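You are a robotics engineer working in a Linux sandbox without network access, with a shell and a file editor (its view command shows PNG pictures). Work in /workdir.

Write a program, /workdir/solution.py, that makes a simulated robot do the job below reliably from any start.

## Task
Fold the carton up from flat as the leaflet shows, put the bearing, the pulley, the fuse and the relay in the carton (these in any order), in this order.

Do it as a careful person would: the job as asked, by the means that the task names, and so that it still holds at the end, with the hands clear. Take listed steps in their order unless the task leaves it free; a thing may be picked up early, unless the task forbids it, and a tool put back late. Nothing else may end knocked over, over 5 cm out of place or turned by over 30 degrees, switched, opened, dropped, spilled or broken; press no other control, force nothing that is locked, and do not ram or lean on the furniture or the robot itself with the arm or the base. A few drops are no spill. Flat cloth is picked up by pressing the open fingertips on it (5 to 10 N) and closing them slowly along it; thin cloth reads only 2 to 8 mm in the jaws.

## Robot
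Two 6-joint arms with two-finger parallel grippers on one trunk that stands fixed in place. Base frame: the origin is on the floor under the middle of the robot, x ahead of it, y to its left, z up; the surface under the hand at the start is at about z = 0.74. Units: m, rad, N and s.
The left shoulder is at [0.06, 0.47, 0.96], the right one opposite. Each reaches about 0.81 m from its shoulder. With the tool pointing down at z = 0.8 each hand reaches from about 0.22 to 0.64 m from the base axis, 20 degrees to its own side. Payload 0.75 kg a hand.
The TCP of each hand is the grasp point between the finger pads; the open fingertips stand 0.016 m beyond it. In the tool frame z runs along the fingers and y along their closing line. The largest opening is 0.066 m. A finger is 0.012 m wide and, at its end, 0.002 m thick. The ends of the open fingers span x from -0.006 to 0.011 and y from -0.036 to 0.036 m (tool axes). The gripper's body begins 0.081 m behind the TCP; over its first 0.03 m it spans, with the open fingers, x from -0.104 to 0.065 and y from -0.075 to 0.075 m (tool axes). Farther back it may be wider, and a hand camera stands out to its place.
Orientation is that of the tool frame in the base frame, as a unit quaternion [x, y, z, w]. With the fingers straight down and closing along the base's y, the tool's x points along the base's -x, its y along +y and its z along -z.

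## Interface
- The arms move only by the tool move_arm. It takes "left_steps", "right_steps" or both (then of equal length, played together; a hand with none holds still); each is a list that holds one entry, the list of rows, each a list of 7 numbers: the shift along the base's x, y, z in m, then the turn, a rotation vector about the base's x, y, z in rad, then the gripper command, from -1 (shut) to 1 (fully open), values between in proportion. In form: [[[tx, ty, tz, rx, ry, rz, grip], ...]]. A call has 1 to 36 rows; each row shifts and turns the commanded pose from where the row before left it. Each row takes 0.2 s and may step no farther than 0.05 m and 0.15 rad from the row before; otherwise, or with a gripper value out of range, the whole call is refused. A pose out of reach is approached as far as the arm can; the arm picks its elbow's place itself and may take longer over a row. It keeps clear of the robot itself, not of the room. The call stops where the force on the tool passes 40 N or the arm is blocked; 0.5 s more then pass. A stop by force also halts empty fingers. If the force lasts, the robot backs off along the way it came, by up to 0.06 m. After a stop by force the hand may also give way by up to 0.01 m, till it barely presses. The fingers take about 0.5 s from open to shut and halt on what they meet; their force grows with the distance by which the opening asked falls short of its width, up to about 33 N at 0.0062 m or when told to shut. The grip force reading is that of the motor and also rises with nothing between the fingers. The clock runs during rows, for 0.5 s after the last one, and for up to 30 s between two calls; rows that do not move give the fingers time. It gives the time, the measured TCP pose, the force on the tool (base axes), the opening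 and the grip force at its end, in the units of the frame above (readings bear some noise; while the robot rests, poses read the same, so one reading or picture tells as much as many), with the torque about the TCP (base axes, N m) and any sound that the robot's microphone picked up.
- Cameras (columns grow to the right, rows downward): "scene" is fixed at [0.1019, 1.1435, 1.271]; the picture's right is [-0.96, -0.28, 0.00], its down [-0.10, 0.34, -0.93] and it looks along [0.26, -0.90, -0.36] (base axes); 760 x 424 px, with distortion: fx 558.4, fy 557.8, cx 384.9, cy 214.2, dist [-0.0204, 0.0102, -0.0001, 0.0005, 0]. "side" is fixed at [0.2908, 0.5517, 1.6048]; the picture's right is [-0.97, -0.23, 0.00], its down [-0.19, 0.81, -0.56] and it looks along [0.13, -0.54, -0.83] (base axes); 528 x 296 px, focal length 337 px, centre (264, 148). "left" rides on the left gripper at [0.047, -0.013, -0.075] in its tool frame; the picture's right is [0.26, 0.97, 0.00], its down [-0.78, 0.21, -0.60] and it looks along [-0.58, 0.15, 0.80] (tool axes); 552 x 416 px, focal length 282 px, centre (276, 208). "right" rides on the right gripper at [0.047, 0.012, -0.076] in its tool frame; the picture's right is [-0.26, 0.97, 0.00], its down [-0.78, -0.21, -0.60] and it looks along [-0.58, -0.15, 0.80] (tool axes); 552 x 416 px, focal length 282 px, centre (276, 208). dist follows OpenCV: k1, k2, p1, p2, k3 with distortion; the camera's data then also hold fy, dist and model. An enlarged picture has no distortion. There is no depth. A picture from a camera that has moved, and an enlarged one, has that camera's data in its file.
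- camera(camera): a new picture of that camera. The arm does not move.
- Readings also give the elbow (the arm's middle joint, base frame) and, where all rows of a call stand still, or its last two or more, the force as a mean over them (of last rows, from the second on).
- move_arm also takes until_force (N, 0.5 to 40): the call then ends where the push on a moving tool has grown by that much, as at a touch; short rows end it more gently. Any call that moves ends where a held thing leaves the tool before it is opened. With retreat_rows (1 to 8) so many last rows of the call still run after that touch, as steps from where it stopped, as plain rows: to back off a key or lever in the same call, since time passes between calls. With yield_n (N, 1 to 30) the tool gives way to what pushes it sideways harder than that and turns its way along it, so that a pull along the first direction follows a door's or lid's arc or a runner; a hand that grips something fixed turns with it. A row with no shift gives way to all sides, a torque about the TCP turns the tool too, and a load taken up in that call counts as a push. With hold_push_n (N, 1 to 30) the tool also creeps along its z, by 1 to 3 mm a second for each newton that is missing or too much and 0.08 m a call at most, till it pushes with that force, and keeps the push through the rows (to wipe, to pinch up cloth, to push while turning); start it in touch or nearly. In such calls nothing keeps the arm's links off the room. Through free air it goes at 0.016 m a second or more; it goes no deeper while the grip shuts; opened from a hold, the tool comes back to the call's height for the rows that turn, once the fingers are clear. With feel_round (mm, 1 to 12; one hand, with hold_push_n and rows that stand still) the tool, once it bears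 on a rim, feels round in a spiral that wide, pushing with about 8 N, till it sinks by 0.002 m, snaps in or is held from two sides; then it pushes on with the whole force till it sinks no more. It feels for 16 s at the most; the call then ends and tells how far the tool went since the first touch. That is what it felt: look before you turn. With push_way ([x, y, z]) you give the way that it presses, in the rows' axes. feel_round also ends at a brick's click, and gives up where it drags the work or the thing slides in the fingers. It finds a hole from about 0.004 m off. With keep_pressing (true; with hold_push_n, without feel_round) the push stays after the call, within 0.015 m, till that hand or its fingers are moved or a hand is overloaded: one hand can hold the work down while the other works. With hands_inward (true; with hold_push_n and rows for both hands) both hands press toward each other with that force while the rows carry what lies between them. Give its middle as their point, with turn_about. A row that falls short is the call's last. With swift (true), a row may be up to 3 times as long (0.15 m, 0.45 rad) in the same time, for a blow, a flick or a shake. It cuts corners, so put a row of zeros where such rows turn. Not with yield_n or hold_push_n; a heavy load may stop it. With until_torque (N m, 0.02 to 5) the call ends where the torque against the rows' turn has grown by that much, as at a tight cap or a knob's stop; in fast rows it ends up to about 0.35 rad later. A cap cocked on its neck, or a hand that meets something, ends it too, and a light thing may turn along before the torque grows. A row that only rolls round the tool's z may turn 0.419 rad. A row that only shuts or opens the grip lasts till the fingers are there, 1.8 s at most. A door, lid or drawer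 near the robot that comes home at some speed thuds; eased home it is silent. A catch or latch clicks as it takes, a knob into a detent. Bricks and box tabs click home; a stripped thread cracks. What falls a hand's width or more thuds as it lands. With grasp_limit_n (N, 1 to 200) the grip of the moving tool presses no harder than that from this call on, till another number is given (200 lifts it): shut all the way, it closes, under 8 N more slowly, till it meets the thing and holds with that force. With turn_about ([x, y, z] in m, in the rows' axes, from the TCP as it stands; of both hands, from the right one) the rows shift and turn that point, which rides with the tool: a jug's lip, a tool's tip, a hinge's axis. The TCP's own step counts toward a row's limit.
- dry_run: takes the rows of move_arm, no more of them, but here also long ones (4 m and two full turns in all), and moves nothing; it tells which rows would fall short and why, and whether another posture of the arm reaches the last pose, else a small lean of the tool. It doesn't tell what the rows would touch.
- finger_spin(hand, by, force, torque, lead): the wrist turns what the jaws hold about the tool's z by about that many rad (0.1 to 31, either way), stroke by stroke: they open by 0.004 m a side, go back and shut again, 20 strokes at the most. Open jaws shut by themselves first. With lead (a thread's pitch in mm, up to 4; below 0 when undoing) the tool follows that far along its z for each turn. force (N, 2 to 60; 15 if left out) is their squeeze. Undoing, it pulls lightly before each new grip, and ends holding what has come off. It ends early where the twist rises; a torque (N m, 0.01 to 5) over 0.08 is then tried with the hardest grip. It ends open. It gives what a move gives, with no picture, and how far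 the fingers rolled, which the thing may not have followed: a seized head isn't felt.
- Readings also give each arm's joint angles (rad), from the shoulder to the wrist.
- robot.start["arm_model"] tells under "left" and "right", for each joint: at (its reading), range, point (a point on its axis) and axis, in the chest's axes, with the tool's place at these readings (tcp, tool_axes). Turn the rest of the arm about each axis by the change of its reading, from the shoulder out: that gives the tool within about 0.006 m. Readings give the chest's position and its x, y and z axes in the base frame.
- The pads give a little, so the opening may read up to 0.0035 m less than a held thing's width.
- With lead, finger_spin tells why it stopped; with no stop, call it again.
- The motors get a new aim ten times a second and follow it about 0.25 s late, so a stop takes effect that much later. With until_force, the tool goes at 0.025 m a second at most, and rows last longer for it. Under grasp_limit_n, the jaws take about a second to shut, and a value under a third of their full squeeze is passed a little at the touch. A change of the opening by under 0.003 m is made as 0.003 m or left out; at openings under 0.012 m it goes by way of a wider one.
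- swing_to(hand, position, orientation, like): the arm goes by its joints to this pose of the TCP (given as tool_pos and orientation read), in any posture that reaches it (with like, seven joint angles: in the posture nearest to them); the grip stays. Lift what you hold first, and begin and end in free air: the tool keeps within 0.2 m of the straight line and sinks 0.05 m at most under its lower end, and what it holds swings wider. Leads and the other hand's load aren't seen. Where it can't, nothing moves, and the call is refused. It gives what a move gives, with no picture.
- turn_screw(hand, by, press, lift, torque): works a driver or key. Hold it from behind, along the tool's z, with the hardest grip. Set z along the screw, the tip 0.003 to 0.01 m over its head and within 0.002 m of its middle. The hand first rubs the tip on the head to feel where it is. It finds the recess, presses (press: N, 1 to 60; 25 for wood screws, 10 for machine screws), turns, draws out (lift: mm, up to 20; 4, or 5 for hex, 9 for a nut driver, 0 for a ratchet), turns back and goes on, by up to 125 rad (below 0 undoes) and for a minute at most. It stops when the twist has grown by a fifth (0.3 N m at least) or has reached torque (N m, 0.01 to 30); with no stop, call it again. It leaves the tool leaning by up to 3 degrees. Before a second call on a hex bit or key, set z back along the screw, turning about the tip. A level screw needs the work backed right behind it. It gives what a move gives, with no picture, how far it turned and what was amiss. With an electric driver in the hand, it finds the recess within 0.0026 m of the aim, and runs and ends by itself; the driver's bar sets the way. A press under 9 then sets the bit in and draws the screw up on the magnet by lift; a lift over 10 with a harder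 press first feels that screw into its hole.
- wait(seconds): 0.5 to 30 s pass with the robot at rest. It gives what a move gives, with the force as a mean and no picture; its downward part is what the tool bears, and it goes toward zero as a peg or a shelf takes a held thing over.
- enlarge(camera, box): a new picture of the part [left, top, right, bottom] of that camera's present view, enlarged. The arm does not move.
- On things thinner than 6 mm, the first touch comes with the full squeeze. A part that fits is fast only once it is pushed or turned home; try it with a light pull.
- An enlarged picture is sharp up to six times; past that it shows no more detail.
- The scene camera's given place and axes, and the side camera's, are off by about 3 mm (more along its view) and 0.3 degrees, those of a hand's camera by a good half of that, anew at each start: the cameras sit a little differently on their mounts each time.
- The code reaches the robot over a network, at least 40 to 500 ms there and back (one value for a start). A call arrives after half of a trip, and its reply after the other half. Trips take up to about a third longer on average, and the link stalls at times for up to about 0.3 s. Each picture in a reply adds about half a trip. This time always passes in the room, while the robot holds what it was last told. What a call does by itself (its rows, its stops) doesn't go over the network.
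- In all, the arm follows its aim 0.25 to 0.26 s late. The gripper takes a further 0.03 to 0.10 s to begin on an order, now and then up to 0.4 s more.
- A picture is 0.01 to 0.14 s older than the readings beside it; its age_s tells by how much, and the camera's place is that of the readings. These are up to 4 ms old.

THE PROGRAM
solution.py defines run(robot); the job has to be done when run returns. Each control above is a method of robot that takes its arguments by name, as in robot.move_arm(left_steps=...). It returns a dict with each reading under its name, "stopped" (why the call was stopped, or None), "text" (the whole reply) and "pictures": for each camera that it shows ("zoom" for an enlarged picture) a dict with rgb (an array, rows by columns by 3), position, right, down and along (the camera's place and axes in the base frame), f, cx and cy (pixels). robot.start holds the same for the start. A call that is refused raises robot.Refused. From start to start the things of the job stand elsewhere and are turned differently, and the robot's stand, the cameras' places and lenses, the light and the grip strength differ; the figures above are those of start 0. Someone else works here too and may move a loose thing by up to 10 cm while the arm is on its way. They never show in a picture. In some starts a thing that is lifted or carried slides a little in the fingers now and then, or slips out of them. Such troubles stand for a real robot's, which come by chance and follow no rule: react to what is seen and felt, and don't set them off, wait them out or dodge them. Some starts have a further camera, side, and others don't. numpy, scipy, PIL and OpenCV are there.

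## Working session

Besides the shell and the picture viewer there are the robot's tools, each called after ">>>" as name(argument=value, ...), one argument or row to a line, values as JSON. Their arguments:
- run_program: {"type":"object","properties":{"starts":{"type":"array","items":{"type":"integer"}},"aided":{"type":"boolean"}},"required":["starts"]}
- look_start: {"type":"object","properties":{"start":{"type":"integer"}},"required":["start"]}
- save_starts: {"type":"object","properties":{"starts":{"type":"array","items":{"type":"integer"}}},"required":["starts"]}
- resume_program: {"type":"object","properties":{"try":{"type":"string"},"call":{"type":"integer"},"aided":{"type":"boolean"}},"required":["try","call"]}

Start 0 reads:
t: 0.0
left_tool_pos: [0.3294, 0.1277, 1.0239]
left_orientation: [0.002, 1.0, 0.007, -0.005]
left_ft_force: [-0.3, 0.2, 0.1]
left_wrist_torque: [-0.01, 0.02, 0.01]
left_opening: 0.0659
left_gripper_force: 0.2
left_joint angles: [0.904, 0.276, 0.0, 1.325, 0.0, 1.559, 0.901]
left_elbow: [0.1461, 0.3611, 1.2321]
right_tool_pos: [0.3249, -0.1375, 1.0451]
right_orientation: [-0.002, 1.0, -0.006, -0.003]
right_ft_force: [-1.3, 0.2, 0.1]
right_wrist_torque: [-0.01, 0.0, 0.0]
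right_opening: 0.0659
right_gripper_force: 0.0
right_joint angles: [0.899, 0.236, 0.0, 1.311, 0.0, 1.609, 0.895]
right_elbow: [0.1402, -0.3702, 1.2381]
chest position: [0.0, 0.0001, 0.9601]
chest axes: [[1.0, -0.0004, 0.0], [0.0004, 1.0, 0.0], [0.0, 0.0, 1.0]]
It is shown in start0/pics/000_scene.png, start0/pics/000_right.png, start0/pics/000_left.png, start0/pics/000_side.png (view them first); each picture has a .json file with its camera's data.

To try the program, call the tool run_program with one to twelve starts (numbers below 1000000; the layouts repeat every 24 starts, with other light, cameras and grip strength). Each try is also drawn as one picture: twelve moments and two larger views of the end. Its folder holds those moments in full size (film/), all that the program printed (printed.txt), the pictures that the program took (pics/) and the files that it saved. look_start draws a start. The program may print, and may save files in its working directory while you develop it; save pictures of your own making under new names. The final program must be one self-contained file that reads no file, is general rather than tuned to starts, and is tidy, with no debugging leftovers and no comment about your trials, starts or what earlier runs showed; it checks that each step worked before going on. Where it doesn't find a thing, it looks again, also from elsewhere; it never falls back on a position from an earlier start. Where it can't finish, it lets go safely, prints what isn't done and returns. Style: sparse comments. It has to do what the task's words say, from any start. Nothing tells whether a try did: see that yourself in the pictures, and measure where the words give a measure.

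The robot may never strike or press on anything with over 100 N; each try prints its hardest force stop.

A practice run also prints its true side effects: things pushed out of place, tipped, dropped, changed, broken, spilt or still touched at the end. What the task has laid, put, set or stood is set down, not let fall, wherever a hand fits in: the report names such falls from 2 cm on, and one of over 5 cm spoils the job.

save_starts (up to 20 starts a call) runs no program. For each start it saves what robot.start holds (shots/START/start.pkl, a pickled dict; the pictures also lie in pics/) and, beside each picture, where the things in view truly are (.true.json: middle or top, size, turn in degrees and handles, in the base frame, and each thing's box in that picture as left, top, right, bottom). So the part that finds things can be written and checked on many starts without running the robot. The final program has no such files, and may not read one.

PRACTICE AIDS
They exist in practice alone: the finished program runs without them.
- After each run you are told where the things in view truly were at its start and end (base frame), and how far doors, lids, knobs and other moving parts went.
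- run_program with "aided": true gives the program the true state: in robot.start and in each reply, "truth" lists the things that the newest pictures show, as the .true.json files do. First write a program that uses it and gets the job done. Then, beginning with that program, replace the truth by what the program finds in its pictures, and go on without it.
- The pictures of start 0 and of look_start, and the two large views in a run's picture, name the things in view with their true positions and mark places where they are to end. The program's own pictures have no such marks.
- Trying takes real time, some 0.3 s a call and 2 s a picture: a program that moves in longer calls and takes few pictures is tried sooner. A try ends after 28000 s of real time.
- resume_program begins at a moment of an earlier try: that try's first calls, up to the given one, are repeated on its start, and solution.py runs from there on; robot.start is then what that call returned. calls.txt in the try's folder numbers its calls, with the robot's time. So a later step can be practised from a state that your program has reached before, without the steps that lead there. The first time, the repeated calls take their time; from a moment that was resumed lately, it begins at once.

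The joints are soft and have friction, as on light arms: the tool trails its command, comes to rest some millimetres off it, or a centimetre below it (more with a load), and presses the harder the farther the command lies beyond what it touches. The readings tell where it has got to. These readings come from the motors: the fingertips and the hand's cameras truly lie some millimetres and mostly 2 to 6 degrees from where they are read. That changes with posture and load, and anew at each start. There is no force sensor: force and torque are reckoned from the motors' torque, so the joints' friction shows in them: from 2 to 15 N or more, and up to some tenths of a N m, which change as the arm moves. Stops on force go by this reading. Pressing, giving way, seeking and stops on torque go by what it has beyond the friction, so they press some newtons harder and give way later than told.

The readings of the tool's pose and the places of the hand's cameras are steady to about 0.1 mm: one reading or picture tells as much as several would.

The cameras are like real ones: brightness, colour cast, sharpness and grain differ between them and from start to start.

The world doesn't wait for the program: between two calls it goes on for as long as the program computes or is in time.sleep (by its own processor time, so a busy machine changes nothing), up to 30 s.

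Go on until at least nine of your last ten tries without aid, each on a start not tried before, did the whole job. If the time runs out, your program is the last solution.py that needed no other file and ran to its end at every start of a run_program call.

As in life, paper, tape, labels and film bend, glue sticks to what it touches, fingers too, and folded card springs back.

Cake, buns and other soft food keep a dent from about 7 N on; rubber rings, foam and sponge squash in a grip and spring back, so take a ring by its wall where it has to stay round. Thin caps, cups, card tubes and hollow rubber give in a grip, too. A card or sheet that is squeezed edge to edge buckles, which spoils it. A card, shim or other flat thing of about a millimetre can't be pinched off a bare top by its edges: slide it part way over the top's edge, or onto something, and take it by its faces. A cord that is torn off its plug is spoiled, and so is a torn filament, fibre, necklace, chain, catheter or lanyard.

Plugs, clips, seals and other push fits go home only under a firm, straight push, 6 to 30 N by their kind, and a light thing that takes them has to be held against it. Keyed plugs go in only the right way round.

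```bash
cd /workdir; ls -laR . | head -60; cat start0/pics/*.json; nproc; free -g; python3 -c "import cv2, scipy, numpy, sys; print(cv2.__version__, scipy.__version__, numpy.__version__, sys.version)"; pip list 2>/dev/null
```

```text
.:
total 16
drwxr-xr-x  4 agent agent 4096 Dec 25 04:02 .
drwxr-xr-x 22 root  root  4096 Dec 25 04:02 ..
drwxr-xr-x  2 agent agent 4096 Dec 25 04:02 pics
drwxr-xr-x  3 agent agent 4096 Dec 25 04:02 start0

./pics:
total 8
drwxr-xr-x 2 agent agent 4096 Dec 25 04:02 .
drwxr-xr-x 4 agent agent 4096 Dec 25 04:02 ..

./start0:
total 12
drwxr-xr-x 3 agent agent 4096 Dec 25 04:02 .
drwxr-xr-x 4 agent agent 4096 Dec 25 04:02 ..
drwxr-xr-x 2 agent agent 4096 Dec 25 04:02 pics

./start0/pics:
total 1280
drwxr-xr-x 2 agent agent   4096 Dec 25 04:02 .
drwxr-xr-x 3 agent agent   4096 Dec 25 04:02 ..
-rw-r--r-- 1 agent agent    197 Jan  1  1970 000_left.json
-rw-r--r-- 1 agent agent 323107 Jan  1  1970 000_left.png
-rw-r--r-- 1 agent agent    200 Jan  1  1970 000_right.json
-rw-r--r-- 1 agent agent 272885 Jan  1  1970 000_right.png
-rw-r--r-- 1 agent agent    277 Jan  1  1970 000_scene.json
-rw-r--r-- 1 agent agent 429464 Jan  1  1970 000_scene.png
-rw-r--r-- 1 agent agent    197 Jan  1  1970 000_side.json
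-rw-r--r-- 1 agent agent 254111 Jan  1  1970 000_side.png
{"position": [0.2834, 0.1142, 1.099], "right": [-0.2509, 0.9678, 0.0169], "down": [0.7835, 0.1928, 0.5908], "along": [0.5685, 0.1615, -0.8066], "f": 282.2, "cx": 276.0, "cy": 208.0, "age_s": 0.096}{"position": [0.2777, -0.1245, 1.1211], "right": [0.2544, 0.967, -0.0128], "down": [0.7817, -0.1978, 0.5914], "along": [0.5693, -0.1605, -0.8063], "f": 282.2, "cx": 276.0, "cy": 208.0, "age_s": 0.096}{"position": [0.1019, 1.1435, 1.271], "right": [-0.9611, -0.2763, 0.0], "down": [-0.0985, 0.3428, -0.9342], "along": [0.2581, -0.8979, -0.3567], "f": 558.4, "cx": 384.9, "cy": 214.2, "fy": 557.8, "dist": [-0.0204, 0.0102, -0.0001, 0.0005, 0], "model": "radial", "age_s": 0.093}{"position": [0.2908, 0.5517, 1.6048], "right": [-0.9728, -0.2317, 0.0], "down": [-0.1922, 0.807, -0.5584], "along": [0.1294, -0.5432, -0.8296], "f": 337.0, "cx": 264.0, "cy": 148.0, "age_s": 0.12}2
               total        used        free      shared  buff/cache   available
Mem:               3           0           3           0           0           3
Swap:              0           0           0
4.12.0 1.16.1 2.3.5 3.13.15 (main, Aug  5 2026, 12:25:43) [GCC 15.3.0]
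```

View /workdir/start0/pics/000_scene.png

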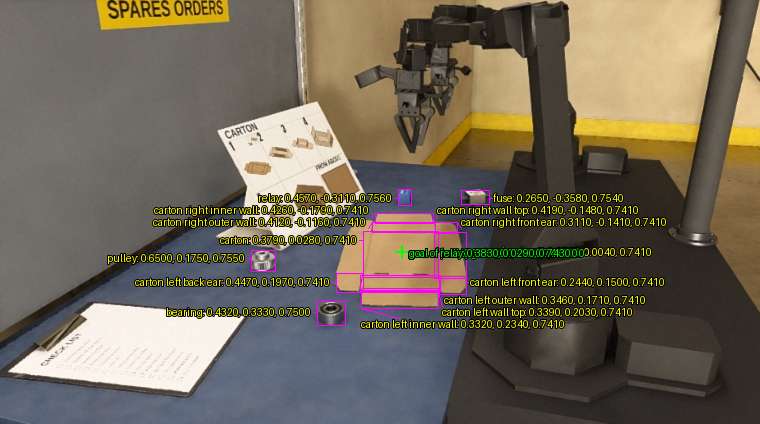

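View /workdir/start0/pics/000_right.png

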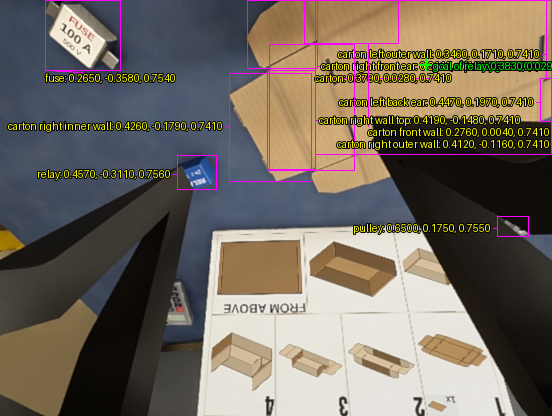

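View /workdir/start0/pics/000_left.png

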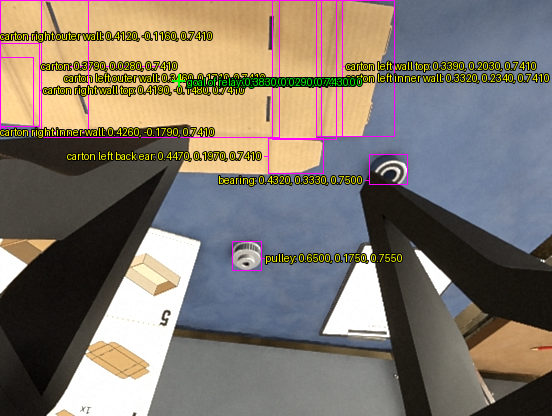

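View /workdir/start0/pics/000_side.png

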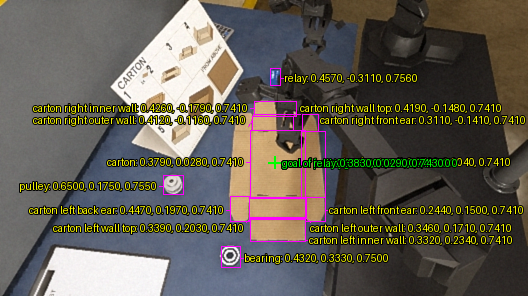

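>>> save_starts(
  starts=[0,1,2,3,4,5,6,7,8,9,10,11],
)

```text
shots/0: start.pkl, pics/000_scene.true.json, pics/000_right.true.json, pics/000_left.true.json, pics/000_side.true.json
shots/1: start.pkl, pics/000_scene.true.json, pics/000_right.true.json, pics/000_left.true.json, pics/000_side.true.json
shots/2: start.pkl, pics/000_scene.true.json, pics/000_right.true.json, pics/000_left.true.json, pics/000_side.true.json
shots/3: start.pkl, pics/000_scene.true.json, pics/000_right.true.json, pics/000_left.true.json, pics/000_side.true.json
shots/4: start.pkl, pics/000_scene.true.json, pics/000_right.true.json, pics/000_left.true.json, pics/000_side.true.json
shots/5: start.pkl, pics/000_scene.true.json, pics/000_right.true.json, pics/000_left.true.json, pics/000_side.true.json
shots/6: start.pkl, pics/000_scene.true.json, pics/000_right.true.json, pics/000_left.true.json, pics/000_side.true.json
shots/7: start.pkl, pics/000_scene.true.json, pics/000_right.true.json, pics/000_left.true.json, pics/000_side.true.json
shots/8: start.pkl, pics/000_scene.true.json, pics/000_right.true.json, pics/000_left.true.json, pics/000_side.true.json
shots/9: start.pkl, pics/000_scene.true.json, pics/000_right.true.json, pics/000_left.true.json, pics/000_side.true.json
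shots/10: start.pkl, pics/000_scene.true.json, pics/000_right.true.json, pics/000_left.true.json, pics/000_side.true.json
shots/11: start.pkl, pics/000_scene.true.json, pics/000_right.true.json, pics/000_left.true.json, pics/000_side.true.json
```

>>> save_starts(
  starts=[12,13,14,15,16,17,18,19,20,21,22,23],
)

```text
shots/12: start.pkl, pics/000_scene.true.json, pics/000_right.true.json, pics/000_left.true.json, pics/000_side.true.json
shots/13: start.pkl, pics/000_scene.true.json, pics/000_right.true.json, pics/000_left.true.json, pics/000_side.true.json
shots/14: start.pkl, pics/000_scene.true.json, pics/000_right.true.json, pics/000_left.true.json, pics/000_side.true.json
shots/15: start.pkl, pics/000_scene.true.json, pics/000_right.true.json, pics/000_left.true.json, pics/000_side.true.json
shots/16: start.pkl, pics/000_scene.true.json, pics/000_right.true.json, pics/000_left.true.json, pics/000_side.true.json
shots/17: start.pkl, pics/000_scene.true.json, pics/000_right.true.json, pics/000_left.true.json, pics/000_side.true.json
shots/18: start.pkl, pics/000_scene.true.json, pics/000_right.true.json, pics/000_left.true.json, pics/000_side.true.json
shots/19: start.pkl, pics/000_scene.true.json, pics/000_right.true.json, pics/000_left.true.json, pics/000_side.true.json
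shots/20: start.pkl, pics/000_scene.true.json, pics/000_right.true.json, pics/000_left.true.json, pics/000_side.true.json
shots/21: start.pkl, pics/000_scene.true.json, pics/000_right.true.json, pics/000_left.true.json, pics/000_side.true.json
shots/22: start.pkl, pics/000_scene.true.json, pics/000_right.true.json, pics/000_left.true.json, pics/000_side.true.json
shots/23: start.pkl, pics/000_scene.true.json, pics/000_right.true.json, pics/000_left.true.json, pics/000_side.true.json
```

```bash
cd /workdir; ls shots/0 shots/0/pics; cat shots/0/pics/000_scene.true.json; echo; python3 -c "
import pickle
d=pickle.load(open('shots/0/start.pkl','rb'))
for k,v in d.items():
    if k=='pictures':
        for c,p in v.items(): print(c,{a:(b.shape if a=='rgb' else b) for a,b in p.items()})
    else: print(k,repr(v))
"
```

```text
shots/0:
pics
start.pkl

shots/0/pics:
000_left.json
000_left.png
000_left.true.json
000_right.json
000_right.png
000_right.true.json
000_scene.json
000_scene.png
000_scene.true.json
000_side.json
000_side.png
000_side.true.json
{"time_s": 0.0, "things": [{"name": "carton", "centre": [0.379, 0.028, 0.741], "size": [0.236, 0.153, 0.003], "yaw": -77.0, "tilt": 0, "foot_top_z": [0.74, 0.743], "box": [363, 231, 438, 277]}, {"name": "bearing", "centre": [0.432, 0.333, 0.75], "size": [0.047, 0.047, 0.021], "yaw": 131.0, "tilt": 0, "foot_top_z": [0.74, 0.761], "box": [317, 301, 345, 325]}, {"name": "carton inside", "top": [0.383, 0.029, 0.743], "size": [0.192, 0.126], "yaw": -77.0}, {"name": "pulley", "centre": [0.65, 0.175, 0.755], "size": [0.05, 0.05, 0.031], "yaw": 73.0, "tilt": 0, "foot_top_z": [0.74, 0.771], "box": [251, 250, 275, 271]}, {"name": "fuse", "centre": [0.265, -0.358, 0.754], "size": [0.079, 0.04, 0.029], "yaw": 30.0, "tilt": 0, "foot_top_z":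 [0.74, 0.769], "box": [461, 190, 489, 204]}, {"name": "relay", "centre": [0.457, -0.311, 0.756], "size": [0.06, 0.034, 0.032], "yaw": -82.0, "tilt": 0, "foot_top_z": [0.74, 0.772], "box": [398, 189, 411, 205]}, {"name": "carton left outer wall", "centre": [0.346, 0.171, 0.741], "moves": "turns", "axis": [0.97, 0.22, 0.0], "pivot": [0.352, 0.143, 0.741], "now": 0.0, "shut_open": [90.0, 0.0], "box": [360, 275, 440, 291]}, {"name": "carton left wall top", "centre": [0.339, 0.203, 0.741], "moves": "turns", "axis": [0.97, 0.22, 0.0], "pivot": [0.34, 0.199, 0.741], "now": 0.0, "shut_open": [90.0, 0.0], "box": [363, 288, 438, 292]}, {"name": "carton left front ear", "centre": [0.244, 0.15, 0.741], "handles": [[0.241, 0.18, 0.741]], "moves": "turns", "axis": [0.97, 0.22, 0.0], "pivot": [0.25, 0.116, 0.741], "now": 0.0, "shut_open": [90.0, 0.0], "box": [439, 276, 466, 294]}, {"name": "carton left inner wall", "centre": [0.332, 0.234, 0.741], "handles": [[0.327, 0.254, 0.741]], "moves": "turns", "axis": [0.97, 0.22, 0.0], "pivot": [0.338, 0.206, 0.741], "now": 0.0, "shut_open": [90.0, 0.0], "box": [361, 290, 438, 308]}, {"name": "carton right front ear", "centre": [0.311, -0.141, 0.741], "handles": [[0.321, -0.17, 0.741]], "moves": "turns", "axis": [-0.97, -0.22, 0.0], "pivot": [0.301, -0.108, 0.741], "now": 0.0, "shut_open": [90.0, 0.0], "box": [435, 222, 457, 233]}, {"name": "carton left back ear", "centre": [0.447, 0.197, 0.741], "handles": [[0.437, 0.225, 0.741]], "moves": "turns", "axis": [0.97, 0.22, 0.0], "pivot": [0.457, 0.163, 0.741], "now": 0.0, "shut_open": [90.0, 0.0], "box": [336, 273, 363, 292]}, {"name": "carton front wall", "centre": [0.276, 0.004, 0.741], "moves": "turns", "axis": [-0.22, 0.97, 0.0], "pivot": [0.304, 0.011, 0.741], "now": 0.0, "shut_open": [90.0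, 0.0], "box": [434, 232, 466, 278]}, {"name": "carton right outer wall", "centre": [0.412, -0.116, 0.741], "moves": "turns", "axis": [-0.97, -0.22, 0.0], "pivot": [0.405, -0.088, 0.741], "now": 0.0, "shut_open": [90.0, 0.0], "box": [372, 222, 435, 232]}, {"name": "carton right wall top", "centre": [0.419, -0.148, 0.741], "moves": "turns", "axis": [-0.97, -0.22, 0.0], "pivot": [0.418, -0.144, 0.741], "now": 0.0, "shut_open": [90.0, 0.0], "box": [375, 222, 433, 223]}, {"name": "carton right inner wall", "centre": [0.426, -0.179, 0.741], "handles": [[0.431, -0.199, 0.741]], "moves": "turns", "axis": [-0.97, -0.22, 0.0], "pivot": [0.42, -0.151, 0.741], "now": 0.0, "shut_open": [90.0, 0.0], "box": [375, 213, 433, 222]}]}
stopped None
text 't: 0.0\nleft_tool_pos: [0.3294, 0.1277, 1.0239]\nleft_orientation: [0.002, 1.0, 0.007, -0.005]\nleft_ft_force: [-0.3, 0.2, 0.1]\nleft_wrist_torque: [-0.01, 0.02, 0.01]\nleft_opening: 0.0659\nleft_gripper_force: 0.2\nleft_joint angles: [0.904, 0.276, 0.0, 1.325, 0.0, 1.559, 0.901]\nleft_elbow: [0.1461, 0.3611, 1.2321]\nright_tool_pos: [0.3249, -0.1375, 1.0451]\nright_orientation: [-0.002, 1.0, -0.006, -0.003]\nright_ft_force: [-1.3, 0.2, 0.1]\nright_wrist_torque: [-0.01, 0.0, 0.0]\nright_opening: 0.0659\nright_gripper_force: 0.0\nright_joint angles: [0.899, 0.236, 0.0, 1.311, 0.0, 1.609, 0.895]\nright_elbow: [0.1402, -0.3702, 1.2381]\nchest position: [0.0, 0.0001, 0.9601]\nchest axes: [[1.0, -0.0004, 0.0], [0.0004, 1.0, 0.0], [0.0, 0.0, 1.0]]'
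t 0.0
left_tool_pos [0.3294, 0.1277, 1.0239]
left_orientation [0.002, 1.0, 0.007, -0.005]
left_ft_force [-0.3, 0.2, 0.1]
left_wrist_torque [-0.01, 0.02, 0.01]
left_opening 0.0659
left_gripper_force 0.2
left_joint angles [0.904, 0.276, 0.0, 1.325, 0.0, 1.559, 0.901]
left_elbow [0.1461, 0.3611, 1.2321]
right_tool_pos [0.3249, -0.1375, 1.0451]
right_orientation [-0.002, 1.0, -0.006, -0.003]
right_ft_force [-1.3, 0.2, 0.1]
right_wrist_torque [-0.01, 0.0, 0.0]
right_opening 0.0659
right_gripper_force 0.0
right_joint angles [0.899, 0.236, 0.0, 1.311, 0.0, 1.609, 0.895]
right_elbow [0.1402, -0.3702, 1.2381]
chest position [0.0, 0.0001, 0.9601]
chest axes [[1.0, -0.0004, 0.0], [0.0004, 1.0, 0.0], [0.0, 0.0, 1.0]]
scene {'position': array([0.1019, 1.1435, 1.271 ]), 'right': array([-0.9611, -0.2763,  0.    ]), 'down': array([-0.0985,  0.3428, -0.9342]), 'along': array([ 0.2581, -0.8979, -0.3567]), 'f': 558.4, 'cx': 384.9, 'cy': 214.2, 'fy': 557.8, 'dist': array([-0.0204,  0.0102, -0.0001,  0.0005,  0.    ]), 'model': 'radial', 'age_s': 0.093, 'rgb': (424, 760, 3)}
right {'position': array([ 0.2777, -0.1245,  1.1211]), 'right': array([ 0.2544,  0.967 , -0.0128]), 'down': array([ 0.7817, -0.1978,  0.5914]), 'along': array([ 0.5693, -0.1605, -0.8063]), 'f': 282.2, 'cx': 276.0, 'cy': 208.0, 'age_s': 0.096, 'rgb': (416, 552, 3)}
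left {'position': array([0.2834, 0.1142, 1.099 ]), 'right': array([-0.2509,  0.9678,  0.0169]), 'down': array([0.7835, 0.1928, 0.5908]), 'along': array([ 0.5685,  0.1615, -0.8066]), 'f': 282.2, 'cx': 276.0, 'cy': 208.0, 'age_s': 0.096, 'rgb': (416, 552, 3)}
side {'position': array([0.2908, 0.5517, 1.6048]), 'right': array([-0.9728, -0.2317,  0.    ]), 'down': array([-0.1922,  0.807 , -0.5584]), 'along': array([ 0.1294, -0.5432, -0.8296]), 'f': 337.0, 'cx': 264.0, 'cy': 148.0, 'age_s': 0.12, 'rgb': (296, 528, 3)}
arm_model {'left': {'at': [0.90443, 0.27541, 0.0, 1.32505, -0.00052, 1.55858, 0.90007], 'range': [[-3.05433, 3.05433], [-1.81514, 1.22173], [0.0, 0.0], [0.03491, 3.10669], [-3.05433, 3.05433], [-1.8326, 2.19911], [-3.05433, 3.05433]], 'point': [[0.06, 0.47, -0.048], [0.06, 0.47, 0.0], [0.06, 0.47, 0.0], [0.1459, 0.3608, 0.2725], [0.2695, 0.2037, 0.2665], [0.3312, 0.1251, 0.2636], [0.3301, 0.1266, 0.1589]], 'axis': [[0.0, 0.0, -1.0], [0.786, 0.6182, 0.0], [0.0, 0.0, 0.0], [0.786, 0.6182, 0.0], [-0.6179, 0.7857, 0.0297], [0.786, 0.6182, 0.0005], [0.0105, -0.0141, 0.9998]], 'slides': [False, False, False, False, False, False, False], 'tcp': [0.3292, 0.1279, 0.0639], 'tool_axes': [[-0.9999, 0.0034, 0.0097], [0.0035, 0.9999, 0.0141], [-0.0097, 0.0141, -0.9999]]}, 'right': {'at': [0.89867, 0.23632, 0.0, 1.31039, -0.00052, 1.60937, 0.89466], 'range': [[-3.05433, 3.05433], [-1.81514, 1.22173], [0.0, 0.0], [0.03491, 3.10669], [-3.05433, 3.05433], [-1.8326, 2.19911], [-3.05433, 3.05433]], 'point': [[0.06, -0.47, -0.0481], [0.06, -0.47, 0.0], [0.06, -0.47, 0.0], [0.1398, -0.3697, 0.2777], [0.2643, -0.2133, 0.2825], [0.3265, -0.135, 0.285], [0.3256, -0.1363, 0.1802]], 'axis': [[0.0, 0.0, 1.0], [-0.7825, 0.6226, 0.0], [0.0, 0.0, 0.0], [-0.7825, 0.6226, 0.0], [0.6224, 0.7823,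 0.0241], [-0.7825, 0.6226, -0.0006], [-0.0085, -0.0116, -0.9999]], 'slides': [False, False, False, False, False, False, False], 'tcp': [0.3249, -0.1374, 0.0852], 'tool_axes': [[-1.0, -0.0032, 0.0078], [-0.0033, 0.9999, -0.0116], [-0.0078, -0.0116, -0.9999]]}}
```

```bash
cd /workdir; mkdir -p v; python3 -c "
import pickle,cv2,numpy as np
for g in range(2):
  ims=[]
  for s in range(12*g,12*g+12):
    d=pickle.load(open(f'shots/{s}/start.pkl','rb'))
    im=d['pictures']['scene']['rgb'][:,:,::-1].copy()
    print(s,im.shape,list(d['pictures']),d['pictures']['scene']['position'])
    im=cv2.resize(im,(660,368),interpolation=cv2.INTER_AREA)
    cv2.putText(im,str(s),(10,30),0,1,(0,0,255),2)
    ims.append(im)
  cv2.imwrite(f'v/scenes{g}.png',np.vstack([np.hstack(ims[i*3:i*3+3]) for i in range(4)]))
"
```

```text
0 (424, 760, 3) ['scene', 'right', 'left', 'side'] [0.1019 1.1435 1.271 ]
1 (424, 760, 3) ['scene', 'right', 'left', 'side'] [0.0346 1.1086 1.2761]
2 (424, 760, 3) ['scene', 'right', 'left', 'side'] [ 0.5513 -0.8104  1.1927]
3 (424, 760, 3) ['scene', 'right', 'left', 'side'] [ 0.2536 -0.8715  1.2344]
4 (424, 760, 3) ['scene', 'right', 'left', 'side'] [ 0.1741 -0.8093  1.24  ]
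5 (424, 760, 3) ['scene', 'right', 'left', 'side'] [0.2064 0.915  1.199 ]
6 (424, 760, 3) ['scene', 'right', 'left', 'side'] [-0.0225 -1.1084  1.1223]
7 (424, 760, 3) ['scene', 'right', 'left', 'side'] [ 0.182  -1.202   1.1488]
8 (424, 760, 3) ['scene', 'right', 'left', 'side'] [ 0.2293 -0.834   1.2106]
9 (424, 760, 3) ['scene', 'right', 'left', 'side'] [ 0.1226 -0.874   1.1582]
10 (424, 760, 3) ['scene', 'right', 'left', 'side'] [ 0.0464 -0.7947  1.258 ]
11 (424, 760, 3) ['scene', 'right', 'left', 'side'] [ 0.2339 -1.2197  1.2836]
12 (424, 760, 3) ['scene', 'right', 'left', 'side'] [0.3981 0.8881 1.1411]
13 (424, 760, 3) ['scene', 'right', 'left', 'side'] [ 0.0538 -0.8758  1.2755]
14 (424, 760, 3) ['scene', 'right', 'left', 'side'] [0.0676 0.7809 1.2879]
15 (424, 760, 3) ['scene', 'right', 'left', 'side'] [-0.1507 -0.45    1.1483]
16 (424, 760, 3) ['scene', 'right', 'left', 'side'] [0.1773 0.8947 1.2136]
17 (424, 760, 3) ['scene', 'right', 'left', 'side'] [ 0.1149 -1.1454  1.1589]
18 (424, 760, 3) ['scene', 'right', 'left', 'side'] [0.125  0.8183 1.1281]
19 (424, 760, 3) ['scene', 'right', 'left', 'side'] [0.1238 0.8861 1.3114]
20 (424, 760, 3) ['scene', 'right', 'left', 'side'] [0.2389 1.2056 1.3161]
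21 (424, 760, 3) ['scene', 'right', 'left', 'side'] [ 0.2727 -0.8748  1.1217]
22 (424, 760, 3) ['scene', 'right', 'left', 'side'] [0.2767 0.9653 1.2525]
23 (424, 760, 3) ['scene', 'right', 'left', 'side'] [0.272  0.8356 1.1994]
```

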